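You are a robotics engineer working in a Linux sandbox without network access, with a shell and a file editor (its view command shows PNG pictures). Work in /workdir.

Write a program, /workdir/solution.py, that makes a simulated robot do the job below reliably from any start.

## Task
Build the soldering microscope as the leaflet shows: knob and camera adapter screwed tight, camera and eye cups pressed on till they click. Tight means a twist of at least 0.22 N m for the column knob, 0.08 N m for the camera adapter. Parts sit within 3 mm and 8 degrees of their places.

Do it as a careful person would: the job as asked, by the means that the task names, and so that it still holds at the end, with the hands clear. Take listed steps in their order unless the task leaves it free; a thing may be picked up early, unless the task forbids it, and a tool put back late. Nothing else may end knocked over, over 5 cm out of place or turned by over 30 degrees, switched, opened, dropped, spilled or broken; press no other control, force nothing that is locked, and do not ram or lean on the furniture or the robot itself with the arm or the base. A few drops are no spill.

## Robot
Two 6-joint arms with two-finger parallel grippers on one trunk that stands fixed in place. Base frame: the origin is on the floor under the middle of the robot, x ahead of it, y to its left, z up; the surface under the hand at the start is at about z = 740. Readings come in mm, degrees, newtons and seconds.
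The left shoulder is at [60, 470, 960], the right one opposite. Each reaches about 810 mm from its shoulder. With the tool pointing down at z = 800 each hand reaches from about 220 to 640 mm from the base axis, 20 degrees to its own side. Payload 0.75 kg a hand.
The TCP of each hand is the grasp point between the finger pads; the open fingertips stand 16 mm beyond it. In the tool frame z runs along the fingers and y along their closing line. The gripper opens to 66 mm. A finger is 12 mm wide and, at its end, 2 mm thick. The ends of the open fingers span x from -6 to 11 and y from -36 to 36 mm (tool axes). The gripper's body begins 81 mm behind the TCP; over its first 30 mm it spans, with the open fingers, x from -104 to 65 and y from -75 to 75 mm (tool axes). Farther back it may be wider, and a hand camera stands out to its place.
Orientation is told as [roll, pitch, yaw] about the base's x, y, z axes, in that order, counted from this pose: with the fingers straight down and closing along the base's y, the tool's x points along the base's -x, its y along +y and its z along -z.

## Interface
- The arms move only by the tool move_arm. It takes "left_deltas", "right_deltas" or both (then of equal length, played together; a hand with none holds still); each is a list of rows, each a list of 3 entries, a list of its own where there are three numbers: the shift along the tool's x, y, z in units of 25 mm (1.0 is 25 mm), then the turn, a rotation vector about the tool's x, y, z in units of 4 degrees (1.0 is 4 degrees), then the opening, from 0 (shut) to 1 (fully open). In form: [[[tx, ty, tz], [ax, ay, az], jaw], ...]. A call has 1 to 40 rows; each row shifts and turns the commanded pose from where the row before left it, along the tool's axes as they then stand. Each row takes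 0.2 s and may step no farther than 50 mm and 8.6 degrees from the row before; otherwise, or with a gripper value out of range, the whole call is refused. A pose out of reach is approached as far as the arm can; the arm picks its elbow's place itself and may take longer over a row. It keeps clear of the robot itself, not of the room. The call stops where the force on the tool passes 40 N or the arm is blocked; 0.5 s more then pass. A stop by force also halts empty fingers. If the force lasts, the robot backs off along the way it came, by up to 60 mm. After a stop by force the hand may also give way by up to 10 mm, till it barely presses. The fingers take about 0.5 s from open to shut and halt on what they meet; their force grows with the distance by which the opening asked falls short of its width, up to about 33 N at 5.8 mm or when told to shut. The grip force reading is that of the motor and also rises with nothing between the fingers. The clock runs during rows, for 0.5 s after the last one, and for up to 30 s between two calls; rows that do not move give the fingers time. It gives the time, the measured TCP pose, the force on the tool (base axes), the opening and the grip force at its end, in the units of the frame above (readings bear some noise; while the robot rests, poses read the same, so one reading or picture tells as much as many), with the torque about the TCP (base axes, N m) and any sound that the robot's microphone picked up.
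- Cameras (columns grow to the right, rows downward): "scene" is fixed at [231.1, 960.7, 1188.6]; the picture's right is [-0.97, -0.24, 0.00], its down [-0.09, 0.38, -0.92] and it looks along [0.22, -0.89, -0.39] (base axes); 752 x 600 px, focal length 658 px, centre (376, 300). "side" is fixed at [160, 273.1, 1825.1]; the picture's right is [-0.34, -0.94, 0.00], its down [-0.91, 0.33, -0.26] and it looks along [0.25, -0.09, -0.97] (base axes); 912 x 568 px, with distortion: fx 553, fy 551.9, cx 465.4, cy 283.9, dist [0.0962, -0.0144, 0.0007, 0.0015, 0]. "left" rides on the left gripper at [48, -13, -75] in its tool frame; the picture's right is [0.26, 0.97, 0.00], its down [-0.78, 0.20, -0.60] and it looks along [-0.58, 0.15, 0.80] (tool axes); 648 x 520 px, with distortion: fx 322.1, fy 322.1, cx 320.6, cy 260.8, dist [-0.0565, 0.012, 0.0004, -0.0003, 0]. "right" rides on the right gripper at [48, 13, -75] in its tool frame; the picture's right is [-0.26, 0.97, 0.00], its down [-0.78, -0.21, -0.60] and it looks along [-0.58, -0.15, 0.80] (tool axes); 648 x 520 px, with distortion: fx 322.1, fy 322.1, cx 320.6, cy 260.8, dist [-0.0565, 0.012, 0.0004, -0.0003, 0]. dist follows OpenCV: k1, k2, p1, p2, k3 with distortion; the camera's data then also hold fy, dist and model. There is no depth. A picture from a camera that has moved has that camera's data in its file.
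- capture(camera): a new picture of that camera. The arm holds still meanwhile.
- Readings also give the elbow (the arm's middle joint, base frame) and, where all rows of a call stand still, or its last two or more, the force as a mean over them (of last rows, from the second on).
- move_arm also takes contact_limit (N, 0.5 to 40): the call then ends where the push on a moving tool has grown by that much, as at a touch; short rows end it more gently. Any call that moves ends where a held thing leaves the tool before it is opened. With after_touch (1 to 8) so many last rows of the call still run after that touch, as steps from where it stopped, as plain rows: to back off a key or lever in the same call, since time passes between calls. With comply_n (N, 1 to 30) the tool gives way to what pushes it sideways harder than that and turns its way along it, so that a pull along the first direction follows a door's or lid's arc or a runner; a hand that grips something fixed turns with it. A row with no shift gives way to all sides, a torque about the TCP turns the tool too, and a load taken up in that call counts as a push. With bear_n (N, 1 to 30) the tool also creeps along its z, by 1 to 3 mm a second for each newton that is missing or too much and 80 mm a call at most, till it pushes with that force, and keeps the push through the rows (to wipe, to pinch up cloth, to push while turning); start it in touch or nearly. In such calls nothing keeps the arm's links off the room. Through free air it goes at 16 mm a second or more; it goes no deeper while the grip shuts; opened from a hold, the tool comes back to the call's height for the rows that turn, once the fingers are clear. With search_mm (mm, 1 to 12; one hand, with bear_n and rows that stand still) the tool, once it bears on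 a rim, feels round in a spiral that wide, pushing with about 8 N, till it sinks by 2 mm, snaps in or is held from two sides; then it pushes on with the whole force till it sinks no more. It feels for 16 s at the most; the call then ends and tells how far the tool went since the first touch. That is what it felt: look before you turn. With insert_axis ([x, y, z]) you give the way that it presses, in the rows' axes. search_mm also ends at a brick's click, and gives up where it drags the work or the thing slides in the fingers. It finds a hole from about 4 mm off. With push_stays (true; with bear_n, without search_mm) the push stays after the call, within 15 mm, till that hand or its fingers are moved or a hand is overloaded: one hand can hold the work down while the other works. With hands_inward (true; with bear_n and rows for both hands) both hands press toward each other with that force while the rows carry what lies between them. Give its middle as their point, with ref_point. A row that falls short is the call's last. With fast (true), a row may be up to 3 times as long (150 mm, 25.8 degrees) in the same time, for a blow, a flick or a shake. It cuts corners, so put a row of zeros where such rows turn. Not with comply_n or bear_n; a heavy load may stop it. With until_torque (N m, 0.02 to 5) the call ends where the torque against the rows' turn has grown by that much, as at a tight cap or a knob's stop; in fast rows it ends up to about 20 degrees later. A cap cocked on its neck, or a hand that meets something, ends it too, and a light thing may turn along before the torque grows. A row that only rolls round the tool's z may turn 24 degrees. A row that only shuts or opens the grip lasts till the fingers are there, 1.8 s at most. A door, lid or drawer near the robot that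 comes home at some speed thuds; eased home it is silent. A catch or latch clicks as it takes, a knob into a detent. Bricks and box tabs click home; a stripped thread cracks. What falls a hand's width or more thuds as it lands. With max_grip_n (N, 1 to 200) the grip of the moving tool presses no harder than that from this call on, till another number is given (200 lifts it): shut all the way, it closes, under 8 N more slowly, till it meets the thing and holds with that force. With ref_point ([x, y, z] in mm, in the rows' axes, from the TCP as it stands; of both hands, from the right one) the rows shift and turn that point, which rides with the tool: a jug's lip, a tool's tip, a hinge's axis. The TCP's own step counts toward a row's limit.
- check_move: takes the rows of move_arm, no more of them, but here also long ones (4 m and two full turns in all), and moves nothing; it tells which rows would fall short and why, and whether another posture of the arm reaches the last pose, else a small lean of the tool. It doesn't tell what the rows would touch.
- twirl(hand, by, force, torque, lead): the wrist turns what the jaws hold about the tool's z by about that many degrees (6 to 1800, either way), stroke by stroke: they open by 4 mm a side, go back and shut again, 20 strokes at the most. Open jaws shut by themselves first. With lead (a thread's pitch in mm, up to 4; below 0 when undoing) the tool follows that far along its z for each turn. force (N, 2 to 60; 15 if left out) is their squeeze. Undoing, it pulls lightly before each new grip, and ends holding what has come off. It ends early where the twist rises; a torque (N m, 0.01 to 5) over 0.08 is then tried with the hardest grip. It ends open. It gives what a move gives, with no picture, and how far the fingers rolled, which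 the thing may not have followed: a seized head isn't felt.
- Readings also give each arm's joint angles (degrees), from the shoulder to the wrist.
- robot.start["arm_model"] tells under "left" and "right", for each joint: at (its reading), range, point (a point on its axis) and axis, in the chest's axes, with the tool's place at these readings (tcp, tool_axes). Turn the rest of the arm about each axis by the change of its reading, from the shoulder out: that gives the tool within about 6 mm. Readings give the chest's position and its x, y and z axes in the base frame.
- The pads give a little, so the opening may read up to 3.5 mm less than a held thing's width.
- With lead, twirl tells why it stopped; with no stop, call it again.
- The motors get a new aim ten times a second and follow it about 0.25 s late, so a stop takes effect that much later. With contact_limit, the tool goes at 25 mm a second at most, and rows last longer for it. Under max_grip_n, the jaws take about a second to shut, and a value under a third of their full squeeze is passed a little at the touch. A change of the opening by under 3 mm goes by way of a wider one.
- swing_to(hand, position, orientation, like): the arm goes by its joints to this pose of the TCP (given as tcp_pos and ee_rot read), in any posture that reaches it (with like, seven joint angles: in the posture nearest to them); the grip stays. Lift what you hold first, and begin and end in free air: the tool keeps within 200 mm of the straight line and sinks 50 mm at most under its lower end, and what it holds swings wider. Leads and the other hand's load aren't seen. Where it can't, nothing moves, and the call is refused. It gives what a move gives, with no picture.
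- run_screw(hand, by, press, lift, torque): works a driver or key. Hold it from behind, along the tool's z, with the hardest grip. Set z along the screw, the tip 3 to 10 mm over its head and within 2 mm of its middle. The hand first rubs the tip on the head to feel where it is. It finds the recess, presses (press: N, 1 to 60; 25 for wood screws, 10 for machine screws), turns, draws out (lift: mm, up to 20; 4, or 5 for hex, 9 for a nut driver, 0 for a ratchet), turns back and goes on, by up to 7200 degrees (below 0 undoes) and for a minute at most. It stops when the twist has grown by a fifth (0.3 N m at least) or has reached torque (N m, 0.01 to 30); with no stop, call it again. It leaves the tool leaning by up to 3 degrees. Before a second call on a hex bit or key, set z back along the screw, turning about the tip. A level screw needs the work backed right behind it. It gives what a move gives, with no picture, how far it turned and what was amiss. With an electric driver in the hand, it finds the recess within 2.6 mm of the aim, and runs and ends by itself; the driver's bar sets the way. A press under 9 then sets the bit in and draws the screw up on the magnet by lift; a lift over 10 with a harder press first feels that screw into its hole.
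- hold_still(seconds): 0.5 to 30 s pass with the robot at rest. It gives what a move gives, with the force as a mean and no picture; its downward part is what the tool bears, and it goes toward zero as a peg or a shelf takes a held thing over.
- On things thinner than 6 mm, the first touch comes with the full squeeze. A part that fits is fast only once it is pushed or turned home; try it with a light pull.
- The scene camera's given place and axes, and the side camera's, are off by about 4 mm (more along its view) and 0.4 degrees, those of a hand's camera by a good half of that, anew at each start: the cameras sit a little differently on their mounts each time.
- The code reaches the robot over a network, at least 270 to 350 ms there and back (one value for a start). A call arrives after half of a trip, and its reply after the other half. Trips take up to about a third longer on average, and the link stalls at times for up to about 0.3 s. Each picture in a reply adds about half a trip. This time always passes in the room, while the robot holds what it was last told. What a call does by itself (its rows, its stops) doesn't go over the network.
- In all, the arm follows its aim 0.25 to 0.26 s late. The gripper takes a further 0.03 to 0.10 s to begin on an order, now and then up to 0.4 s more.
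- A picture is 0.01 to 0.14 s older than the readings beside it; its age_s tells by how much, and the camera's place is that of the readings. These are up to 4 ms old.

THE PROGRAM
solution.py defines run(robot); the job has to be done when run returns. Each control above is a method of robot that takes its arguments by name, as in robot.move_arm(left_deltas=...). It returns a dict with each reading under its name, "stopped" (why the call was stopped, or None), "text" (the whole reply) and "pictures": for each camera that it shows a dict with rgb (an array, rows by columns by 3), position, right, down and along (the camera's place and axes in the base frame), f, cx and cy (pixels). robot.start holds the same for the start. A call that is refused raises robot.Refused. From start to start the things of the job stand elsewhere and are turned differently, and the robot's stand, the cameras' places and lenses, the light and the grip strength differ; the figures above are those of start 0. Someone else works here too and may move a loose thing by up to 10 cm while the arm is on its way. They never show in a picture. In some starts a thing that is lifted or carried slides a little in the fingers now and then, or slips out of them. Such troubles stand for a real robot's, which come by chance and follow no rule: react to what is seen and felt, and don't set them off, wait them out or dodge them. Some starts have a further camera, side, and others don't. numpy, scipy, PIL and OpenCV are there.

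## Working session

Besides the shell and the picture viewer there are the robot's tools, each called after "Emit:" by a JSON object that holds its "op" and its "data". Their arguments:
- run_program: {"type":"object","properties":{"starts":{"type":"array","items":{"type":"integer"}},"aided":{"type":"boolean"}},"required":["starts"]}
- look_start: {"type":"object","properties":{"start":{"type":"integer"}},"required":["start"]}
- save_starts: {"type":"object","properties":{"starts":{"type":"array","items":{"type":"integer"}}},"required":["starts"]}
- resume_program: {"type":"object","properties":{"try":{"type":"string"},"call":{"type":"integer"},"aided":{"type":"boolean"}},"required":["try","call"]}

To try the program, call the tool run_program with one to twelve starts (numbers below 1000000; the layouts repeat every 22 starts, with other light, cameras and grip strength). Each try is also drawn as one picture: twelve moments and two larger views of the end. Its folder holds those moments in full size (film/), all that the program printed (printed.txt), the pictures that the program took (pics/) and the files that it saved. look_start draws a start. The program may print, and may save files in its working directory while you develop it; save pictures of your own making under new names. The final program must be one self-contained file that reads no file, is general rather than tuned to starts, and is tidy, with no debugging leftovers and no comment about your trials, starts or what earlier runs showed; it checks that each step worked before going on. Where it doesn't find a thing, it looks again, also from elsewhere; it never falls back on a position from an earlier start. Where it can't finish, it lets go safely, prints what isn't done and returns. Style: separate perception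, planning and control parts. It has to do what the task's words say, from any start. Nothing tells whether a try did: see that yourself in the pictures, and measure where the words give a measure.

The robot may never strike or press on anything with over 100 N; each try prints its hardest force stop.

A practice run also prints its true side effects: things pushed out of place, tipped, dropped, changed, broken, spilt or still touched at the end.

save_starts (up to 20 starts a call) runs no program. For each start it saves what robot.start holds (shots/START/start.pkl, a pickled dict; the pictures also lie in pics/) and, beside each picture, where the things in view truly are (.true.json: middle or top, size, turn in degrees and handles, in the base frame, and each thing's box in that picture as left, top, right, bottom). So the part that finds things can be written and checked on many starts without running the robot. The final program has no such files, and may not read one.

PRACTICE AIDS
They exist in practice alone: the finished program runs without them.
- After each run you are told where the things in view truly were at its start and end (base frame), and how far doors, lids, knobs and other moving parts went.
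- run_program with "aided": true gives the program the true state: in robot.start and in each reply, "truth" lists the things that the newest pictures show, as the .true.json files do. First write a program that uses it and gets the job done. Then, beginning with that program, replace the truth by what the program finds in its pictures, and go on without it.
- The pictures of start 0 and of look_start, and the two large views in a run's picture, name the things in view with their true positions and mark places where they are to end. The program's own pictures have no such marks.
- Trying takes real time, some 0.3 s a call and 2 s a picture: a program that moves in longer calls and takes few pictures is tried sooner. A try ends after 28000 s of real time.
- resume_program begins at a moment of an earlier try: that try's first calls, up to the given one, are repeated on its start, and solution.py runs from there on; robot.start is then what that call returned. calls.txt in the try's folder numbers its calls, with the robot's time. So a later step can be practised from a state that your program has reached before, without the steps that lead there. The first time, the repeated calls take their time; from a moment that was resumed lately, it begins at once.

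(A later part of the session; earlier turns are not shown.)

```bash
cd /workdir; cat src/a_geometry.py; sed -n '1,/^class Thing/p' src/b_models.py
```

```text
# ======================================================================================
# Geometry: poses, solids and the arm's kinematics
# ======================================================================================

UP = np.array([0.0, 0.0, 1.0])


def rot_x(deg):
    c, s = math.cos(math.radians(deg)), math.sin(math.radians(deg))
    return np.array([[1, 0, 0], [0, c, -s], [0, s, c]])


def rot_y(deg):
    c, s = math.cos(math.radians(deg)), math.sin(math.radians(deg))
    return np.array([[c, 0, s], [0, 1, 0], [-s, 0, c]])


def rot_z(deg):
    c, s = math.cos(math.radians(deg)), math.sin(math.radians(deg))
    return np.array([[c, -s, 0], [s, c, 0], [0, 0, 1]])


def turns_about(axis, degrees):
    """Rotation matrices about one axis by many angles."""
    x, y, z = axis
    cross, angles = np.array([[0, -z, y], [z, 0, -x], [-y, x, 0]]), np.radians(degrees)[..., None, None]
    return np.eye(3) + np.sin(angles) * cross + (1 - np.cos(angles)) * (cross @ cross)


def rot_vec(vector):
    """Rotation matrix of a rotation vector in degrees."""
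    return cv2.Rodrigues(np.radians(np.asarray(vector, float)))[0]


def vec_of(rotation):
    """Rotation vector in degrees of a rotation matrix."""
    return np.degrees(cv2.Rodrigues(np.ascontiguousarray(rotation, float))[0].ravel())


def unit(v):
    v = np.asarray(v, float)
    return v / np.maximum(np.linalg.norm(v, axis=-1, keepdims=True), 1e-12)


def norm(v):
    return float(np.linalg.norm(v))


def limited(v, length):
    """A vector, shortened to some length if it is longer."""
    return v * length / max(norm(v), length)


def angle_between(a, b):
    return math.degrees(math.acos(np.clip(unit(a) @ unit(b), -1, 1)))


def wrap(deg, period=360.0):
    return (deg + period / 2) % period - period / 2


def swing(a, b):
    """Smallest rotation that takes direction a to direction b."""
    axis = np.cross(a, b)
    if norm(axis) < 1e-9:
        axis = np.cross(a, [0.6, 0.8, 0.013])
    return rot_vec(unit(axis) * angle_between(a, b))


def pose(position=(0, 0, 0), rotation=None):
    T = np.eye(4)
    T[:3, 3] = position
    if rotation is not None:
        T[:3, :3] = rotation
    return T


def inverse(T):
    return pose(-T[:3, :3].T @ T[:3, 3], T[:3, :3].T)


def apply(T, points):
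    return np.asarray(points, float) @ T[:3, :3].T + T[:3, 3]


def carried(poses, points):
    """Some points as each of many poses places them: (poses, points, 3)."""
    return np.c_[points, np.ones(len(points))].astype(np.float32) @ poses[:, :3].transpose(0, 2, 1).astype(np.float32)


def shifted(T, offset):
    return pose(T[:3, 3] + offset, T[:3, :3])


def nudged(T, twist):
    """T shifted by twist[:3] (mm) and turned about its origin by twist[3:] (degrees), base axes."""
    return pose(T[:3, 3] + twist[:3], rot_vec(twist[3:6]) @ T[:3, :3])


def twist_between(A, B):
    """The twist that nudges pose A to pose B."""
    return np.r_[B[:3, 3] - A[:3, 3], vec_of(B[:3, :3] @ A[:3, :3].T)]


def turned_about(T, point, rotation):
    return pose(point + rotation @ (T[:3, 3] - point), rotation @ T[:3, :3])


def yaw_of(T):
    return math.degrees(math.atan2(T[1, 0] - T[0, 1], T[0, 0] + T[1, 1]))


def tube(r, z0, z1, colour, bore=0.0, at=(0, 0, 0), turn=None, top=None):
    """A cylinder or tube along z of a frame placed by `at` and `turn`."""
    frame = pose(at, turn) @ pose((0, 0, (z0 + z1) / 2))
    return [(False, frame, (r, bore, (z1 - z0) / 2), colour, top or colour)]


def box(x, y, z, colour, at=(0, 0, 0), turn=None, top=None):
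    """A box that spans the ranges x, y and z of a frame placed by `at` and `turn`."""
    spans = np.array([x, y, z], float)
    frame = pose(at, turn) @ pose(spans.mean(1))
    return [(True, frame, np.abs(spans[:, 1] - spans[:, 0]) / 2, colour, top or colour)]


def slab(x, y, z, r, colour, top=None):
    """A box whose upright edges are rounded."""
    pieces = box((x[0] + r, x[1] - r), y, z, colour, top=top)
    pieces += box(x, (y[0] + r, y[1] - r), z, colour, top=top)
    for cx in (x[0] + r, x[1] - r):
        for cy in (y[0] + r, y[1] - r):
            pieces += tube(r, z[0], z[1], colour, at=(cx, cy, 0), top=top)
    return pieces


class Solid:
    """A union of boxes and tubes, with the colours of their sides and tops."""

    def __init__(self, is_box, frames, sizes, sides, tops):
        self.is_box, self.frames, self.sizes = is_box, frames, sizes
        self.sides, self.tops = sides, tops
        self.half = np.where(is_box[:, None], sizes, sizes[:, [0, 0, 2]])
        self.reach = np.where(is_box, np.linalg.norm(sizes, axis=1), np.hypot(sizes[:, 0], sizes[:, 2]))

    @staticmethod
    def of(pieces):
        columns = list(zip(*pieces))
        return Solid(np.array(columns[0], bool), *(np.array(c, float) for c in columns[1:]))

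    @staticmethod
    def union(solids):
        return Solid(*(np.concatenate(c) for c in zip(*(s.columns() for s in solids))))

    def columns(self):
        return self.is_box, self.frames, self.sizes, self.sides, self.tops

    def __len__(self):
        return len(self.is_box)

    def placed(self, T):
        return Solid(self.is_box, T @ self.frames, self.sizes, self.sides, self.tops)

    def subset(self, keep):
        return Solid(*(c[keep] for c in self.columns()))

    def bounding_planes(self):
        """For each piece, the planes of the box round it."""
        normals = np.concatenate([self.frames[:, :3, :3], -self.frames[:, :3, :3]], 2).transpose(0, 2, 1)
        offsets = -np.einsum("mpi,mi->mp", normals, self.frames[:, :3, 3]) - np.tile(self.half, 2)
        return list(np.concatenate([normals, offsets[..., None]], 2))

    def local(self, points):
        """Points in the frame of each piece: (pieces, points, 3)."""
        return (points[None] - self.frames[:, None, :3, 3]) @ self.frames[:, :3, :3]

    def piece_distances(self, points):
        """Signed distance of each point from each piece: (pieces, points)."""
        p = np.abs(self.local(points))
        gap = p - self.sizes[:, None]
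        round_ = ~self.is_box
        radius = np.hypot(p[round_, :, 0], p[round_, :, 1])
        bore = self.sizes[round_, 1:2]
        gap[round_, :, 0] = radius - self.sizes[round_, 0:1]
        gap[round_, :, 1] = np.where(bore > 0, bore - radius, -1e3)
        outside = np.maximum(gap, 0)
        return np.sqrt(np.einsum("mnk,mnk->mn", outside, outside)) + np.minimum(gap.max(2), 0)

    def distance(self, points, limit=60.0):
        """Signed distance of each point from the solid, cut off at limit."""
        low, high = points.min(0), points.max(0)
        extent = np.einsum("mij,mj->mi", np.abs(self.frames[:, :3, :3]), self.half) + limit
        centres = self.frames[:, :3, 3]
        near = ((centres + extent > low) & (centres - extent < high)).all(1)
        if not near.any():
            return np.full(len(points), limit)
        return np.minimum(self.subset(near).piece_distances(points).min(0), limit)

    def cast(self, origin, rays):
        """First hit of unit rays: depth (inf for none), piece and outward normal."""
        count = len(rays)
        depth, piece, normal = np.full(count, np.inf), np.full(count, -1), np.zeros((count, 3))
        towards = self.frames[:, :3, 3] - origin
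        ahead = towards @ rays.T
        miss = (towards ** 2).sum(1)[:, None] - ahead ** 2
        m, n = np.nonzero((miss < self.reach[:, None] ** 2) & (ahead > -self.reach[:, None]))
        if not len(m):
            return depth, piece, normal
        axes = self.frames[m, :3, :3]
        o = np.einsum("mi,mij->mj", -towards, self.frames[:, :3, :3])[m]
        d = np.einsum("ni,nij->nj", rays[n], axes)
        d[np.abs(d) < 1e-9] = 1e-9
        size, is_box = self.sizes[m], self.is_box[m]
        margin = size / np.abs(d)
        enter, leave = -o / d - margin, -o / d + margin
        a = d[:, 0] ** 2 + d[:, 1] ** 2
        middle = -(o[:, 0] * d[:, 0] + o[:, 1] * d[:, 1]) / a
        closest = o[:, 0] ** 2 + o[:, 1] ** 2 - a * middle ** 2
        outer = np.sqrt(np.maximum(size[:, 0] ** 2 - closest, 0) / a)
        inner = np.sqrt(np.maximum(size[:, 1] ** 2 - closest, 0) / a)
        enter[~is_box, :2] = (middle - outer)[~is_box, None]
        leave[~is_box, :2] = (middle + outer)[~is_box, None]
        face, t = enter.argmax(1), enter.max(1)
        in_bore = ~is_box & (np.abs(t - middle) < inner)
        t = np.where(in_bore, middle + inner, t)
        hit = np.nonzero((t < leave.min(1)) & (t > 1.0))[0]
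        hit = hit[np.argsort(-t[hit])]
        chosen = np.full(count, -1)
        chosen[n[hit]] = hit
        seen = chosen >= 0
        k = chosen[seen]
        local = -np.sign(d[k]) * np.eye(3)[face[k]]
        curved = ~is_box[k] & ((face[k] < 2) | in_bore[k])
        radial = unit((o[k] + d[k] * t[k, None]) * [1, 1, 0]) * np.where(in_bore[k], -1, 1)[:, None]
        local[curved] = radial[curved]
        depth[seen], piece[seen] = t[k], m[k]
        normal[seen] = np.einsum("nij,nj->ni", axes[k], local)
        return depth, piece, normal

    def outline(self, eye, spacings):
        """Points on the edges and, seen from eye, on the contours: piece, scaled place, tangent."""
        pieces, places, tangents = [], [], []

        def add(index, place, tangent):
            pieces.append(np.full(len(place), index))
            places.append(place)
            tangents.append(np.broadcast_to(tangent, place.shape))

        def along(half, spacing):
            count = int(np.clip(2 * half / spacing, 1, 60))
            return (np.arange(count) + 0.5) / count * 2 - 1

        eyes = self.local(np.asarray(eye)[None])[:, 0]
        for index, (is_box, size, spacing) in enumerate(zip(self.is_box, self.sizes, spacings)):
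            if is_box:
                for axis in range(3):
                    if size[axis] < spacing / 2:
                        continue
                    run = along(size[axis], spacing)
                    place = np.empty((4, len(run), 3))
                    place[:, :, axis] = run
                    place[:, :, (axis + 1) % 3] = [[1], [1], [-1], [-1]]
                    place[:, :, (axis + 2) % 3] = [[1], [-1], [1], [-1]]
                    add(index, place.reshape(-1, 3), np.eye(3)[axis])
                continue
            for share in (1.0, size[1] / size[0])[:1 + int(size[1] > 0)]:
                count = int(np.clip(2 * math.pi * size[0] * share / spacing, 10, 72))
                turn = np.arange(count) * (2 * math.pi / count)
                c, s = np.cos(turn), np.sin(turn)
                for end in (1.0, -1.0) if size[2] > 0.3 else (1.0,):
                    add(index, np.stack([c * share, s * share, 0 * c + end], 1), np.stack([-s, c, 0 * c], 1))
            distance = math.hypot(*eyes[index, :2])
            if distance > size[0] and size[2] > spacing / 3:
                run = along(size[2], spacing)
                for sign in (1, -1):
                    turn = math.atan2(eyes[index, 1], eyes[index, 0]) + sign * math.acos(size[0] / distance)
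                    add(index, np.stack([0 * run + math.cos(turn), 0 * run + math.sin(turn), run], 1), UP)
        return np.concatenate(pieces), np.concatenate(places), np.concatenate(tangents)

    def points_at(self, piece, place):
        frames = self.frames[piece]
        return np.einsum("nij,nj->ni", frames[:, :3, :3], place * self.half[piece]) + frames[:, :3, 3]

    def skin(self, spacing):
        """Points spread over the edges and flanks of the solid."""
        points = [self.points_at(*self.outline(eye, [spacing] * len(self))[:2])
                  for eye in ([900, 0, 0], [0, 900, 0], [640, 640, 0], [640, -640, 0])]
        points = np.concatenate(points)
        points = points[self.distance(points) > -0.3]
        return points[np.unique(np.round(points / (0.7 * spacing)), axis=0, return_index=True)[1]]


class Field:
    """The distance from solids, up to 25 mm, on a grid, for rating many poses at once."""

    def __init__(self, low, high, cell):
        self.low, self.cell = np.array(low, np.float32), cell
        self.grid = np.full(np.ceil((high - self.low) / cell).astype(int), 125, np.int8)

    def plus(self, solid):
        """This field with a further solid in it."""
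        field = copy.deepcopy(self)
        extents = np.einsum("mij,mj->mi", np.abs(solid.frames[:, :3, :3]), solid.half) + 25
        for index, (centre, extent) in enumerate(zip(solid.frames[:, :3, 3], extents)):
            first, last = (np.clip(np.ceil((centre + sign * extent - self.low) / self.cell), 0, self.grid.shape).astype(int)
                           for sign in (-1, 1))
            for x in range(first[0], last[0], 16):
                window = np.s_[x:min(x + 16, last[0]), first[1]:last[1], first[2]:last[2]]
                cells = np.mgrid[window]
                distances = solid.subset([index]).piece_distances(cells.reshape(3, -1).T * self.cell + self.low)
                field.grid[window] = np.clip(np.rint(5 * distances.reshape(cells.shape[1:])), -100, field.grid[window])
        return field

    def coarse(self, points):
        cells = ((points - self.low) / self.cell + 0.5).astype(np.int32)
        return self.grid.take(np.ravel_multi_index(np.moveaxis(cells, -1, 0), self.grid.shape, mode="clip")) / np.float32(5)

    def fine(self, points):
        cells = np.moveaxis((points - self.low) / self.cell, -1, 0)
        return map_coordinates(self.grid, cells, np.float32, order=1, mode="nearest") / 5


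HANDS = ("left", "right")
SIDE = {"left": 1.0, "right": -1.0}
OTHER = {"left": "right", "right": "left"}
TOOL_DOWN = np.diag([-1.0, 1.0, -1.0])
UPPER_ARM, FOREARM, WRIST_TO_TCP = np.array([60.0, 0.0, 300.0]), 300.0, 199.7
JOINT_LOW = np.array([-175.0, -104.0, 2.0, -175.0, -105.0, -175.0])
JOINT_HIGH = np.array([175.0, 70.0, 178.0, 175.0, 126.0, 175.0])


def shoulder(hand):
    return np.array([60.0, 470.0 * SIDE[hand], 960.0])


def chain(hand, q):
    """Tool pose, a point on each joint's axis and each axis, for one set of joint angles or many."""
    about_z, about_y = turns_about(-SIDE[hand] * UP, q[..., [0, 3, 5]]), turns_about((0, 1, 0), q[..., [1, 2, 4]])
    base = about_z[..., 0, :, :]
    upper = base @ about_y[..., 0, :, :]
    fore = upper @ about_y[..., 1, :, :]
    rolled = fore @ about_z[..., 1, :, :]
    T = np.tile(np.eye(4), q.shape[:-1] + (1, 1))
    T[..., :3, :3] = rolled @ about_y[..., 2, :, :] @ about_z[..., 2, :, :]
    elbow = shoulder(hand) + upper @ UPPER_ARM
    root, wrist = shoulder(hand) + 0 * elbow, elbow + fore[..., 2] * FOREARM
    T[..., :3, 3] = wrist + T[..., :3, 2] * WRIST_TO_TCP
    axes = np.stack([base[..., 2], base[..., 1], base[..., 1], fore[..., 2], rolled[..., 1], T[..., :3, 2]], -2)
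    axes[..., [0, 3, 5], :] *= -SIDE[hand]
    return T, np.stack([root, root, elbow, wrist, wrist, wrist], -2), axes


def forward(hand, q):
    return chain(hand, q)[0]


def gravity_loads(hand, q):
    """Gravity's torque on the four middle joints, each as a share of its greatest."""
    T, points, axes = chain(hand, q)
    gripper, elbow = T[..., :3, :] @ (-10, 0, -115, 1), points[..., 2, :]
    fore = (elbow + points[..., 3, :]) / 2
    levers = np.stack([(gripper + fore + elbow) / 3, (gripper + fore) / 2, gripper, gripper], -2) - points[..., 1:5, :]
    return (axes[..., 1:5, 1] * levers[..., 0] - axes[..., 1:5, 0] * levers[..., 1]) / [480, 270, 85, 85]


def joints_for(hand, T):
    """Joint angles, elbow up and wrist bent forward, for one tool pose or many; NaN beyond the arm's length."""
    s, upper = -SIDE[hand], math.hypot(UPPER_ARM[0], UPPER_ARM[2])
    x, y, z = np.moveaxis(T[..., :3, 3] - T[..., :3, 2] * WRIST_TO_TCP - shoulder(hand), -1, 0)
    r = np.hypot(x, y)
    d = np.hypot(r, z)
    d = np.where((d > 120) & (d < upper + FOREARM), d, np.nan)
    azimuth, lean = np.arctan2(y, x), np.arctan2(r, z)
    lift = lean - np.arccos((upper ** 2 + d * d - FOREARM ** 2) / (2 * upper * d)) - math.atan2(UPPER_ARM[0], UPPER_ARM[2])
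    pitch = lean + np.arccos((FOREARM ** 2 + d * d - upper ** 2) / (2 * FOREARM * d))
    ca, sa, cp, sp = (f(angle)[..., None] for angle in (azimuth, pitch) for f in (np.cos, np.sin))
    outward, across = ca * T[..., 0, :3] + sa * T[..., 1, :3], ca * T[..., 1, :3] - sa * T[..., 0, :3]
    under, along = cp * outward - sp * T[..., 2, :3], sp * outward + cp * T[..., 2, :3]
    return np.degrees(np.stack([s * azimuth, lift, pitch - lift, s * np.arctan2(across[..., 2], under[..., 2]),
                                np.arccos(np.clip(along[..., 2], -1, 1)), s * np.arctan2(along[..., 1], -along[..., 0])], -1))
# ======================================================================================
# Models: the kit, the robot's hand and the known world (mm; a part's z is its axis)
# ======================================================================================

MIRROR = (math.nan,) * 3
BLACK, WHITE, GREEN, WOOD = (62, 62, 68), (228, 228, 228), (79, 150, 127), (175, 169, 156)
BLUE, YELLOW, RED, BRASS = (50, 125, 215), (205, 160, 40), (200, 75, 65), (170, 140, 50)
BROWN, GLASS, NAVY, GREY = (100, 75, 50), (45, 47, 55), (55, 70, 130), (95, 95, 95)
TABLE_Z, MAT_X, MAT_Y, MAT_TOP = 740.0, (-163.0, 157.0), 400.0, 9.0
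BENCH_X, BENCH_Y, BASE_X, BASE_Y = (-208.0, 590.0), 595.0, (-87.5, 131.3), 84.3
BASE_TOP, COLUMN_X, WASHER_PROPS = 27.2, 98.0, 7.0


def disc(r, z, colour, x=0.0):
    return tube(r, z, z + 0.05, colour, at=(x, 0, 0))


def drum(r, z0, z1, colour, bevels, **place):
    """A cylinder whose lower and upper rim are bevelled."""
    pieces = tube(r, z0 + bevels[0], z1 - bevels[1], colour, **place)
    for bevel, span in zip(bevels, ((z0, z0 + bevels[0] + 1), (z1 - bevels[1] - 1, z1))):
        pieces += tube(r - bevel, *span, colour, **place) if bevel else []
    return pieces


class Kind:
    """A kind of thing: its shape, the turn after which it looks alike, whether it fits upside down too, and where."""

    def __init__(self, name, pieces, period=0.0, reversible=False, mouth=(0, 0, 0)):
        self.name, self.solid, self.period, self.reversible = name, Solid.of(pieces), period, reversible
        self.mouth, self.skin = np.array(mouth, float), self.solid.skin(5.0)
        self.middle = (self.skin.min(0) + self.skin.max(0)) / 2
        self.radius = float(np.linalg.norm(self.skin - self.middle, axis=1).max())
        a, b, c = self.solid.sizes.T
        volumes = np.where(self.solid.is_box, 4 * a * b, math.pi * (a * a - b * b)) * c
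        self.centre, self.weight = volumes @ self.solid.frames[:, :3, 3] / volumes.sum(), 2e-5 * volumes.sum()

    @property
    def is_round(self):
        return self.period == 0

    def difference(self, a, b):
        """How far apart, at most, two poses put the points of the thing."""
        return np.linalg.norm(apply(a, self.skin) - apply(b, self.skin), axis=1).max()

    def rests(self):
        """The rotations in which the thing rests on a level surface, the upright one first."""
        points, downs = self.solid.skin(2.0) - self.centre, [-UP]
        hull = ConvexHull(points)
        points, facets = points[hull.vertices], hull.equations
        ring = np.array([rot_z(turn) @ rot_y(9) @ UP for turn in range(0, 360, 30)])
        for facet in facets[np.argsort(-facets[:, 3])]:
            down = facet[:3]
            if (points @ swing(UP, down) @ ring.T).max(0).min() > -facet[3] + (-0.1 if self.is_round else 0.2):
                if self.is_round:
                    down = np.array([math.hypot(*down[:2]), 0, down[2]])
                down = -np.abs(down) if self.reversible else down
                if min(angle_between(down, other) for other in downs) > 35:
                    downs.append(down)
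        return [np.eye(3)] + [swing(down, -UP) for down in downs[1:]]


def stand_pieces():
    outline, column = (BASE_X, (-BASE_Y, BASE_Y)), (COLUMN_X, 0, 0)
    pieces = slab(*outline, (MAT_TOP, 23), 17.6, BLACK) + slab(*outline, (23, BASE_TOP), 17.6, WHITE)
    pieces += box((-28.5, 28.5), (-50.5, 50.5), (BASE_TOP - 0.1, BASE_TOP + 0.02), BLACK)
    for side in (1, -1):
        pieces += tube(4, BASE_TOP, BASE_TOP + 14, MIRROR, at=(0, 69 * side, 0))
        pieces += tube(2.5, BASE_TOP, BASE_TOP + 8, MIRROR, at=(42, 34 * side, 0))
    pieces += tube(24, BASE_TOP, 33.7, BLACK, at=column) + tube(17, 33.7, 119.4, MIRROR, at=column)
    return pieces + tube(12, 119.4, 212, MIRROR, at=column) + tube(4, 212, 218.8, MIRROR, at=column)


def focus_arm_pieces():
    pieces = tube(36.9, 0.3, 17.2, WHITE, 25.3) + tube(20.9, 0, 43.4, WHITE, 12.7, at=(COLUMN_X, 0, 0))
    pieces += box((44.6, 80.7), (-18.6, 18.6), (1.6, 38.4), WHITE) + box((28, 50), (-15.9, 15.9), (1.4, 16.7), WHITE)
    for roll in (90, -90):
        pieces += drum(17.8, 27.3, 43.9, BLACK, (0, 1.2), at=(63.1, 0, 20.7), turn=rot_x(roll))
    return pieces


def head_pieces():
    pieces = slab((-29, 29), (-51.9, 51.9), (8.7, 31.6), 10.2, WHITE) + tube(24.7, 0, 8.7, BLACK, 20.6)
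    pieces += tube(11.2, 31.6, 36.8, MIRROR, at=(12, 0, 0)) + disc(7.9, 36.8, GLASS, 12)
    for side in (1, -1):
        pieces += tube(14.9, -8, 29.1, BLACK, 11.9, at=(-16.7, 33 * side, 31.6), turn=rot_y(-30))
    return pieces


MAT = Kind("mat", slab(MAT_X, (-MAT_Y, MAT_Y), (0, MAT_TOP), 8, BROWN, GREEN), period=360)
STAND = Kind("stand", stand_pieces(), period=360)
MAT_WITH_STAND = Kind("mat with stand", slab(MAT_X, (-MAT_Y, MAT_Y), (0, MAT_TOP), 8, BROWN, GREEN) + stand_pieces())
LEAFLET = Kind("leaflet", box((0, 4), (-212, 212), (0, 305), WHITE, turn=rot_y(30))
               + box((0, 180), (-212, 212), (-4, -1), WHITE), period=360)
PLATE = Kind("stage plate", box((-28, 28), (-50, 50), (0, 9), BLUE), period=180, reversible=True)
CLIP = Kind("stage clip", tube(7, 0, 10, MIRROR, 3) + tube(7.9, 9.7, 15.3, MIRROR, top=GREY) + tube(6.9, 14, 16.3, MIRROR)
            + box((-46.1, -4), (-4.4, 4.4), (5.6, 6.4), MIRROR), period=360)
LAMP_HEAD = {"at": (3.2, 0, 50.4), "turn": rot_y(118.4)}
LAMP = Kind("spot lamp", tube(12.8, 0, 15.6, BLACK, 4.6) + tube(8.9, 15.6, 43.6, YELLOW)
            + drum(9.9, -15.6, 14.8, YELLOW, (2, 1), **LAMP_HEAD) + tube(8.5, 14.8, 14.85, MIRROR, **LAMP_HEAD), period=360)
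RING_LIGHT = Kind("ring light", tube(42, 0.5, 15.4, BLACK, 23.9) + tube(19.9, 0, 23.6, BLACK, 12.7, at=(COLUMN_X, 0, 0))
                  + box((36, 83), (-13.7, 13.7), (0.5, 11.5), BLACK) + disc(5.1, 11.5, RED, 60.6),
                  period=360, mouth=(COLUMN_X, 0, 0))
LENS = Kind("guard lens", tube(22.7, 0, 10.1, BLACK) + tube(27.9, 10.1, 18.7, RED) + disc(20.9, 18.8, GLASS)
            + disc(9.3, 18.85, NAVY))
SLEEVE = Kind("spacer sleeve", tube(17.9, 0, 21.5, BRASS, 13), reversible=True)
FOCUS_ARM = Kind("focus arm", focus_arm_pieces(), period=360, mouth=(COLUMN_X, 0, 0))
WASHER = Kind("column washer", tube(18.8, 0, 3.5, BLACK, 13.1), reversible=True)
KNOB = Kind("column knob", tube(17.7, 0, 10.1, BLACK) + drum(19.8, 10.1, 23.9, BLACK, (0, 1.9)))
ZOOM = Kind("zoom body", tube(24.4, 0, 32.3, BLACK) + tube(28.9, 32.3, 69.8, WHITE) + drum(19.8, 69.8, 78, MIRROR, (0, 1.2))
            + disc(14.8, 78, GLASS) + disc(6.7, 78.05, NAVY))
HEAD = Kind("prism head", head_pieces(), period=360)
ADAPTER = Kind("camera adapter", tube(15.5, 0, 6, MIRROR, 12) + drum(15.6, 6, 32.1, MIRROR, (0, 0.7)) + disc(12, 5.9, GLASS)
               + tube(11.5, 32.1, 37.9, BLACK) + disc(3.6, 37.9, NAVY))
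CAMERA = Kind("camera", tube(16.9, 0, 7.5, BLACK, 12.2) + disc(12.2, 6.9, BLACK) + drum(22, 7, 33, BLUE, (1.5, 1.2))
              + sum((tube(22.04, z - 0.6, z + 0.6, BLACK, 21) for z in (20.2, 24.2, 28.2)), []))
EYEPIECE = Kind("eyepiece", tube(11.4, 0, 22, MIRROR) + tube(14.8, 22, 43.8, BLACK) + tube(14.85, 35.8, 38.2, YELLOW, 14)
                + drum(11.7, 43.8, 49.2, BLACK, (0, 1)) + disc(4.2, 49.2, NAVY))
CUP = Kind("eye cup", tube(17, 0, 12.9, BLACK, 12.2), reversible=True)
KIT = (PLATE, CLIP, CLIP, LAMP, LAMP, RING_LIGHT, LENS, SLEEVE, FOCUS_ARM, WASHER, KNOB, ZOOM, HEAD, ADAPTER,
       CAMERA, EYEPIECE, EYEPIECE, CUP, CUP)
SWINGING = (FOCUS_ARM, HEAD, RING_LIGHT)
TABLE = Solid.of(box((190, 1300), (-1200, 1200), (TABLE_Z - 40, TABLE_Z), WOOD))
TRUNK = Solid.of(box((-300, 195), (-610, 610), (760, 836), BLACK) + tube(60, 836, 990, BLACK, at=(60, 470, 0))
                 + tube(60, 836, 990, BLACK, at=(60, -470, 0)))


def corners(x, y, z):
    return np.array(list(itertools.product(x, y, z)), float)


def hull_points(vertices, spacing):
    """Points spread over the convex hull of some vertices, the vertices included."""
    points = []
    for a, b, c in vertices[ConvexHull(vertices).simplices]:
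        count = math.ceil(2 * max(norm(a - b), norm(b - c), norm(c - a)) / spacing)
        points += [a + (b - a) * i / count + (c - a) * j / count for i in range(count + 1) for j in range(count + 1 - i)]
    points = np.array(points)
    return np.r_[vertices, points[np.unique(np.round(points / spacing), axis=0, return_index=True)[1]]]


FULL_OPENING = 66.0
TIP_FRONT, TIP_BACK = np.array([8.38, 0.55, 17.5]), np.array([-1.59, 0.13, 16.46])
BACK_EDGE, FRONT_EDGE = np.array([-23.06, 5.91, -45.0]), np.array([16.91, 19.07, -25.0])
FINGER_HULLS = (
    np.array([TIP_FRONT, TIP_BACK, (8.4, 2, 15.5), (-1.6, 2, 15), (-25, 6, -50), (-25, 25, -50), (19, 5, -34),
              (19, 23, -34), (-22, 7, -58), (-22, 25, -58), (19, 7, -58), (19, 25, -58)]),
    np.array([(x, y, z) for y in (6, 26.5) for x, z in ((18, -34), (28, -43), (31, -49), (30, -56), (24, -62), (0, -58))]),
    corners((-17, 24), (7, 33), (-98, -59)))
BODY_BOXES = (((-30, 31), (-75, 75), (-104, -96)), ((-28, 28), (-31, 31), (-145, -104)),
              ((-106, -28), (-23, 23), (-142, -97)), ((30, 66), (-24, 24), (-96, -72)))
FINGER_SKIN = np.concatenate([hull_points(h, s) for h, s in zip(FINGER_HULLS, (5.0, 10.0, 14.0))])
BODY_SKIN = np.concatenate([hull_points(corners(*spans), 16.0) for spans in BODY_BOXES])
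FINGER_PLANES = [np.unique(ConvexHull(h).equations.round(5), axis=0) for h in FINGER_HULLS]
LINK_RADIUS = 38.0
WRIST_SKIN = np.array([rot_z(turn) @ (LINK_RADIUS, 0, z) for turn in range(0, 360, 45) for z in (-160, -185, -210)])


def both_fingers(points, opening):
    """Points of the finger on the +y side, given from its pad, for both fingers in the tool frame."""
    points = points + [0, opening / 2, 0]
    return np.r_[points, points * [1, -1, 1]]


def finger_blockers(tool, opening):
    """The fingers as convex bodies, each a set of planes in the base frame."""
    bodies = []
    for planes, side in itertools.product(FINGER_PLANES, (1, -1)):
        normals = (planes[:, :3] * [1, side, 1]) @ tool[:3, :3].T
        bodies.append(np.c_[normals, planes[:, 3] - planes[:, 1] * opening / 2 - normals @ tool[:3, 3]])
    return bodies


def link_skin(joints, axes):
    """Points on the outside of the upper arm and the forearm, from the chains of many postures."""
    skins = []
    for first, shares in ((1, np.linspace(0.7, 1, 3)), (2, np.linspace(0.1, 1, 12))):
        a, b, across = joints[:, first, None], joints[:, first + 1, None], axes[:, first, None]
        under = np.cross(unit(b - a), across)
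        skins += [a + (b - a) * shares[:, None] + LINK_RADIUS * (c * across + s * under)
                  for c, s in ((1, 0), (-1, 0), (0, 1), (0, -1), (0.7, 0.7), (-0.7, 0.7), (0.7, -0.7), (-0.7, -0.7))]
    return np.concatenate(skins, 1).astype(np.float32)


def arm_solid(hand, q, tool, opening):
    """An arm at the joint angles q with its hand at a pose; the first two pieces enclose the fingers."""
    _, elbow, wrist = chain(hand, q)[1][1:4]
    reach = opening / 2 + 33
    fingers = ((-25, 31), (-reach, reach), (-98, -30)), ((-14, 17), (10 - reach, reach - 10), (-30, 18))
    hand_ = [box(*spans, BLACK) for spans in fingers + BODY_BOXES]
    links = [tube(LINK_RADIUS, -LINK_RADIUS, norm(b - a) + past, BLACK, at=a, turn=swing(UP, b - a))
             for a, b, past in ((shoulder(hand), elbow, LINK_RADIUS), (elbow, wrist, LINK_RADIUS), (wrist, apply(tool, -140 * UP), 0))]
    return Solid.union([Solid.of(sum(hand_, [])).placed(tool), Solid.of(sum(links, []))])


def nominal_mount(hand):
    """Pose of a hand's camera in the tool frame, by design."""
    s = SIDE[hand]
    u, _, vt = np.linalg.svd(np.array([[0.256 * s, 0.9667, 0], [-0.7757, 0.2053 * s, -0.5968],
                                       [-0.5769, 0.153 * s, 0.8024]]).T)
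    return pose((47.7, -12.7 * s, -75.0), u @ vt)


def spread(shift, turn):
    """Covariance of a twist from the standard deviations of its shifts and turns."""
    return np.diag(np.r_[np.broadcast_to(shift, 3), np.broadcast_to(turn, 3)] ** 2.0 + 1e-8)


def moved_cov(cov, frame, point):
    """The covariance of a twist in a frame, as that of a twist about a point in base axes."""
    change = np.kron(np.eye(2), frame[:3, :3])
    change[:3, 3:] = np.radians(np.cross(frame[:3, :3].T, point - frame[:3, 3])).T
    return change @ cov @ change.T


def ground_height(x, y):
    """Height of the bench, the mat, the stand's base or its stage at places in the mat's frame."""
    on_mat, on_stage = (x > MAT_X[0]) & (x < MAT_X[1]) & (np.abs(y) < MAT_Y), (np.abs(x) < 28) & (np.abs(y) < 50)
    return np.where((x > BASE_X[0]) & (x < BASE_X[1]) & (np.abs(y) < BASE_Y), BASE_TOP + 4.5 * on_stage, MAT_TOP * on_mat)


class Thing:
```

```bash
cd /workdir; grep -n "on_level\|\.piece\b\|wrap(" src/*.py; sed -n '1,/^class Fit/p' src/c_vision.py | head -230; sed -n '/^class Calibration/,$p' src/c_vision.py
```

```text
src/a_geometry.py:58:def wrap(deg, period=360.0):
src/c_vision.py:52:    def on_level(self, uv, z):
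src/c_vision.py:120:        self.piece, self.place = piece[keep], place[keep]
# ======================================================================================
# Perception: pictures, edges and pose fitting
# ======================================================================================


def sample(image, uv):
    """Bilinear values of an image at pixel places of any shape."""
    flat = np.asarray(uv, np.float32).reshape(-1, 2)
    padded = np.concatenate([flat, np.zeros((-len(flat) % 256, 2), np.float32)]).reshape(-1, 256, 2)
    values = cv2.remap(image, padded, None, cv2.INTER_LINEAR, borderMode=cv2.BORDER_REPLICATE)
    return values.reshape(-1, *image.shape[2:])[:len(flat)].reshape(uv.shape[:-1] + image.shape[2:]).astype(np.float32)


class View:
    """A picture with its lens, its camera's pose and the convex bodies that block its sight."""

    def __init__(self, picture):
        self.image = np.ascontiguousarray(picture["rgb"], np.uint8)
        self.focal = np.array([picture["f"], picture.get("fy") or picture["f"]], float)
        self.centre = np.array([picture["cx"], picture["cy"]], float)
        self.dist = np.array(picture["dist"] if picture.get("dist") is not None else np.zeros(5), float)
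        u, _, vt = np.linalg.svd(np.array([picture["right"], picture["down"], picture["along"]], float).T)
        self.pose = pose(picture["position"], u @ vt)
        self.size = np.array(self.image.shape[1::-1])
        self.cov = spread(4.0, 0.4)
        self.blockers = []
        self.gain = np.ones(3)

    @property
    def eye(self):
        return self.pose[:3, 3]

    def nudge(self, twist):
        self.pose = nudged(self.pose, twist)

    def project(self, points):
        p = (np.asarray(points, float) - self.eye) @ self.pose[:3, :3]
        flat = np.clip(p[..., :2] / np.maximum(p[..., 2:], 1.0), -2, 2)
        x, y = flat[..., 0], flat[..., 1]
        k1, k2, p1, p2 = self.dist[:4]
        r2 = x * x + y * y
        grow = 1 + k1 * np.minimum(r2, 2.5) + k2 * np.minimum(r2, 2.5) ** 2
        uv = np.stack([x * grow + 2 * p1 * x * y + p2 * (r2 + 2 * x * x),
                       y * grow + p1 * (r2 + 2 * y * y) + 2 * p2 * x * y], -1) * self.focal + self.centre
        return np.where(p[..., 2:] > 10, uv, -1e4)

    def rays(self, uv):
        lens = np.array([[self.focal[0], 0, self.centre[0]], [0, self.focal[1], self.centre[1]], [0, 0, 1]])
        flat = cv2.undistortPoints(np.asarray(uv, float).reshape(-1, 1, 2), lens, self.dist).reshape(-1, 2)
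        return unit(np.c_[flat, np.ones(len(flat))]) @ self.pose[:3, :3].T

    def on_level(self, uv, z):
        rays = self.rays(uv)
        return self.eye + rays * ((z - self.eye[2]) / np.minimum(rays[:, 2:], -1e-3))

    def inside(self, uv, margin=4):
        return ((uv > margin) & (uv < self.size - 1 - margin)).all(-1)

    def pixel_size(self, point):
        """Millimetres that a pixel spans at a point."""
        return max(float((point - self.eye) @ self.pose[:3, 2]), 20.0) / self.focal[0]

    def blocked_depth(self, rays):
        """Depth at which each ray enters one of the blocking bodies, given as planes in the camera's frame."""
        depth, rays = np.full(len(rays), np.inf), (rays @ self.pose[:3, :3]).T.astype(np.float32)
        for planes in self.blockers:
            slope = planes[:, :3].astype(np.float32) @ rays + np.float32(1e-9)
            t = -planes[:, 3:].astype(np.float32) / slope
            enter, leave = (t * (slope < 0)).max(0), np.where(slope > 0, t, np.float32(1e9)).min(0)
            depth = np.where((enter < leave) & (enter > 0), np.minimum(depth, enter), depth)
        return depth

    def shade(self, scene, rays):
        """Expected depth, piece, normal and colour along rays; mirrors and the unknown are NaN."""
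        depth, piece, normal = scene.cast(self.eye, rays)
        on_top = np.einsum("ni,ni->n", normal, scene.frames[piece, :3, 2]) > 0.9
        colour = np.where(on_top[:, None], scene.tops[piece], scene.sides[piece])
        colour = colour * (0.64 + 0.36 * np.clip(normal[:, 2:], -0.5, 1)) * self.gain
        colour[piece < 0] = np.nan
        return depth, piece, normal, colour


class Edges:
    """Points on the visible edges of a solid in a view, with the contrast expected across them."""

    def __init__(self, view, solid, others, step=4.0, limit=260):
        sizes = np.linalg.norm(solid.frames[:, :3, 3] - view.eye, axis=1) / view.focal[0]
        piece, place, tangent = solid.outline(view.eye, np.maximum(step * sizes, 1.0))
        points = solid.points_at(piece, place)
        uv = view.project(points)
        keep = np.nonzero(view.inside(uv))[0]
        piece, place, points, uv = piece[keep], place[keep], points[keep], uv[keep]
        contour = ~solid.is_box[piece] & (tangent[keep, 2] == 1)
        tangent = np.einsum("nij,nj->ni", solid.frames[piece, :3, :3], tangent[keep])
        sight = points - view.eye
        depth = np.linalg.norm(sight, axis=1)
        across = np.cross(unit(sight), tangent)
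        clear = np.linalg.norm(across, axis=1) > 0.2
        across = unit(across)
        pixel = (depth / view.focal[0])[:, None]
        behind = pose(0.8 * unit(solid.frames[:, :3, 3].mean(0) - view.eye))
        scene = Solid.union([solid, Solid.union(others).placed(behind)])
        rays = unit(np.concatenate([sight + across * pixel * k for k in (-0.1, 0.1, -1.6, 1.6)]))
        hit, which, normal, colour = (a.reshape(4, len(points), *a.shape[1:]) for a in view.shade(scene, rays))
        own = (which[:2] >= 0) & (which[:2] < len(solid)) & (hit[:2] < depth + 4 * np.sqrt(pixel[:, 0]))
        jump = np.abs(np.minimum(hit[0], 1e5) - np.minimum(hit[1], 1e5)) > 1.5
        crease = np.einsum("ni,ni->n", normal[0], normal[1]) < 0.8
        painted = np.nan_to_num(np.abs(colour[0] - colour[1]).sum(1)) > 30
        painted |= np.isnan(colour[0, :, 0]) != np.isnan(colour[1, :, 0])
        in_sight = (hit[:2] > depth - 1.2) | (contour & (which[:2] == piece))
        clear &= own.any(0) & in_sight.all(0) & (jump | crease | painted)
        clear &= hit[2:].min(0) > depth - 25
        for k in (-3.0, 3.0):
            clear &= view.blocked_depth(unit(sight + across * pixel * k)) > depth + 1.0
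        contrast = colour[3] - colour[2]
        clear &= ~(np.linalg.norm(contrast, axis=1) < 7)
        keep = np.nonzero(clear)[0]
        keep = keep[np.unique(np.round(uv[keep] / 1.5), axis=0, return_index=True)[1]]
        keep = np.sort(keep)[np.linspace(0, len(keep) - 1, min(limit, len(keep))).astype(int)]
        self.piece, self.place = piece[keep], place[keep]
        self.set_points(view, points[keep], tangent[keep], across[keep], np.nan_to_num(contrast[keep]))

    def set_points(self, view, points, tangent, across, contrast):
        self.points, self.uv, self.contrast = points, view.project(points), contrast
        self.sure = np.linalg.norm(contrast, axis=1) > 55
        self.normal = unit(view.project(points + 0.2 * tangent) - self.uv)[:, ::-1] * [1, -1]
        self.normal *= np.sign((self.normal * (view.project(points + 0.2 * across) - self.uv)).sum(1))[:, None]

    def __len__(self):
        return len(self.points)

    def response(self, gradient):
        """How well gradients (points, places, colour) answer to the expected contrast."""
        length = np.linalg.norm(gradient, axis=2)
        along = np.einsum("npc,nc->np", gradient, unit(self.contrast))
        return np.where(self.sure[:, None], np.maximum(1.5 * along - 0.5 * length, 0), 0.8 * length)

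    def match(self, view, reach):
        """Offset (pixels) along each normal of the best edge in reach, its weight, and its brighter side."""
        steps = np.arange(-math.ceil(reach) - 2, math.ceil(reach) + 2.1, 0.5)
        line = self.uv[:, None] + self.normal[:, None] * steps[:, None]
        run = (self.normal[:, ::-1] * [1, -1])[:, None]
        profile = sum(sample(view.image, line + k * run) for k in (-1, 0, 1)) / 3
        gradient = profile[:, 3:] - profile[:, :-3]
        steps = (steps[3:] + steps[:-3]) / 2
        response = self.response(gradient)
        middle = response[:, 1:-1]
        peak = (middle >= response[:, :-2]) & (middle > response[:, 2:])
        strength = middle / (middle + 14.0)
        score = peak * strength ** 2 * np.exp(-0.5 * (steps[1:-1] / reach) ** 2)
        rows, best = np.arange(len(self)), score.argmax(1)
        before, top, after = (response[rows, best + k] for k in range(3))
        offset = steps[best + 1] + 0.25 * (before - after) / np.minimum(before - 2 * top + after, -1e-6)
        weight = np.where((score[rows, best] > 0) & (top > 5), strength[rows, best], 0.0)
        return offset, weight, np.sign(gradient[rows, best + 1].sum(1))

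    def best_shift(self, view, reach, rolls=(0.0,)):
        """Score, shift of the picture (pixels) and roll about the edges' middle that match best."""
        step = max(1.0, reach / 14)
        image = cv2.GaussianBlur(view.image, (0, 0), 0.6 * step)
        axis = np.arange(-reach, reach + 0.1, step)
        shifts = np.stack(np.meshgrid(axis, axis), -1).reshape(-1, 2)
        middle, best = self.uv.mean(0), (-1.0, shifts[0], 0.0)
        for roll in rolls:
            turn = rot_z(roll)[:2, :2]
            places = ((self.uv - middle) @ turn.T + middle)[:, None] + shifts
            across = (self.normal @ turn.T * step)[:, None]
            response = self.response(sample(image, places + across) - sample(image, places - across))
            score = (response / (response + 35.0) * view.inside(places, 1)).mean(0)
            score *= 1 - 0.12 * (shifts ** 2).sum(1) / reach ** 2
            best = max(best, (score.max(), shifts[score.argmax()], roll), key=lambda entry: entry[0])
        return best

    def gradient(self, view):
        """Change of each point's place across its edge (pixels) with its place in space."""
        moved = view.project(self.points[:, None] + 0.05 * np.eye(3))
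        return np.einsum("nkc,nc->nk", moved - self.uv[:, None], self.normal) / 0.05


def twist_rows(gradient, points, origin):
    """Change of the edges' places with a twist about origin."""
    return np.c_[gradient, np.radians(np.cross(points - origin, gradient))]


class JoinedEdges(Edges):
    """An even choice of points from several sets of edges."""

    def __init__(self, sets, limit=220):
        total = sum(len(edges) for edges in sets)
        keep = np.linspace(0, total - 1, min(limit, total)).astype(int)
        for name in ("points", "uv", "normal", "contrast", "sure"):
            setattr(self, name, np.concatenate([getattr(edges, name) for edges in sets])[keep])


class FingerEdges(Edges):
    """The straight contours of the hand's own fingers, for a view whose pose is in the tool frame."""

    def __init__(self, view, opening):
        lines = ((TIP_FRONT, TIP_BACK, np.linspace(0.2, 0.8, 8)), (TIP_BACK, BACK_EDGE, np.linspace(0.04, 1, 30)),
                 (TIP_FRONT, FRONT_EDGE, np.linspace(0.05, 0.9, 24)))
        points = both_fingers(np.concatenate([a + np.outer(run, b - a) for a, b, run in lines]), opening)
        tangent = both_fingers(np.concatenate([np.tile(unit(b - a), (len(run), 1)) for a, b, run in lines]), 0)
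        inside = both_fingers(np.tile([4.0, 2.0, 5.0], (len(points) // 2, 1)), opening)
        self.set_points(view, points, tangent, unit(points - inside), np.full(points.shape, 100.0))


def robust_step(rows, offsets, weights, scales, information, pull):
    """Least squares that discounts far offsets, with a prior given as information and its pull."""
    step = np.zeros(len(pull))
    for share in (1.0, 0.7, 0.5):
        weighted = rows * (weights / (1 + ((offsets - rows @ step) / (share * scales)) ** 2) ** 2)[:, None]
        total = information + rows.T @ weighted
        step = np.linalg.solve(total, pull + weighted.T @ offsets)
    return step, total


def fit_mount(hand, sights):
    """Pose of a hand's camera in the tool frame, from (view, opening) pairs that show its fingers."""
    mount, information = nominal_mount(hand), np.linalg.inv(spread(2.5, 0.25))
    for reach in (0, 12, 8, 5, 3, 2, 2):
        blocks = []
        for view, opening in sights:
            kept, view.pose = view.pose, mount
            edges = FingerEdges(view, opening)
            if reach:
                offset, weight, _ = edges.match(view, reach)
            else:
                offset, weight = edges.normal @ edges.best_shift(view, 26)[1], 0.01
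            rows = -twist_rows(edges.gradient(view), edges.points, view.eye)
            blocks.append((rows, offset, weight * view.inside(edges.uv)))
class Calibration:
    """Running estimate of how an arm's true tool pose differs from the one that its motors read.

    The unknowns: shift and tilt of the arm's foot, an offset for each joint, the sag of four joints under
    the arm's weight, an offset of the tool, and a rest that holds only near the latest picture.
    """

    DEVIATIONS = np.r_[12, 12, 5, 0.15, 0.15, 1.2, 1.2, 1.2, 2.5, 2.5, 2.5, 1, 1, 0.7, 0.7, [0.3] * 3, [0.15] * 3,
                       [0.5] * 3, [0.12] * 3]
    SHIFT, TILT, OFFSET, SAG, TOOL, REST = (slice(a, b) for a, b in ((0, 3), (3, 5), (5, 11), (11, 15), (15, 21), (21, 27)))

    def __init__(self, hand):
        self.hand, self.mount, self.is_mounted = hand, nominal_mount(hand), False
        self.value, self.cov = np.zeros(len(self.DEVIATIONS)), np.diag(self.DEVIATIONS ** 2)
        self.latest = pose()

    def nearness(self, T):
        gap = twist_between(self.latest, T)
        return math.exp(-(norm(gap[:3]) / 200) ** 2 - (norm(gap[3:]) / 30) ** 2)

    def foot(self):
        root = shoulder(self.hand)
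        return shifted(turned_about(pose(), root, rot_vec(np.r_[self.value[self.TILT], 0])), self.value[self.SHIFT])

    def true_joints(self, q):
        q = q + self.value[self.OFFSET]
        q[..., 1:5] += self.value[self.SAG] * gravity_loads(self.hand, q)
        return q

    def tool(self, q):
        """True tool pose at the joint readings q."""
        T = self.foot() @ forward(self.hand, self.true_joints(q)) @ nudged(pose(), self.value[self.TOOL])
        return nudged(T, self.value[self.REST] * self.nearness(T))

    def joints(self, T):
        """Joint readings at which the tool truly has the pose T; None if it is out of reach."""
        T = nudged(T, -self.value[self.REST] * self.nearness(T))
        q = joints_for(self.hand, inverse(self.foot()) @ T @ inverse(nudged(pose(), self.value[self.TOOL])))
        if np.isnan(q).any():
            return None
        q[1:5] -= self.value[self.SAG] * gravity_loads(self.hand, q)
        return q - self.value[self.OFFSET]

    def rough_joints(self, poses):
        """The same for many poses, to a degree or so; NaN where they are out of reach."""
        return joints_for(self.hand, inverse(self.foot()) @ poses) - self.value[self.OFFSET]

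    def bodies(self, postures):
        """True tool poses, to a millimetre or so, and points on the arm's links, for many postures."""
        tools, joints, axes = chain(self.hand, self.true_joints(postures))
        return self.foot() @ tools, link_skin(joints + self.value[self.SHIFT], axes)

    def place(self, view, q):
        """Gives a picture taken at q its camera's expected pose, and returns how that depends on the unknowns."""
        share, rest = self.nearness(self.tool(q)), self.REST
        self.latest = self.tool(q)
        self.value[rest] *= share
        self.cov[rest] *= share
        self.cov[:, rest] *= share
        self.cov[rest, rest] += np.diag(self.DEVIATIONS[rest] ** 2) * (1.01 - share ** 2)
        T = self.tool(q)
        view.pose = T @ self.mount
        _, points, axes = chain(self.hand, self.true_joints(q))

        def shifts(directions):
            return np.c_[directions, 0 * directions]

        def turns(directions, through):
            return np.c_[np.radians(np.cross(directions, view.eye - through)), directions]

        joints, own, base = turns(axes, points), T[:3, :3].T, np.eye(3)
        change = np.r_[shifts(base), turns(base[:2], points[0]), joints, joints[1:5] * gravity_loads(self.hand, q)[:, None],
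                       shifts(own), turns(own, T[:3, 3]), shifts(base), turns(base, T[:3, 3])].T
        view.cov = change @ self.cov @ change.T
        return change

    def learn(self, change, twist, prior, posterior):
        """Takes in that a fit moved the camera by a twist and narrowed its covariance."""
        gain = self.cov @ change.T @ np.linalg.inv(prior)
        self.value += gain @ twist
        self.cov -= gain @ (prior - posterior) @ gain.T
```

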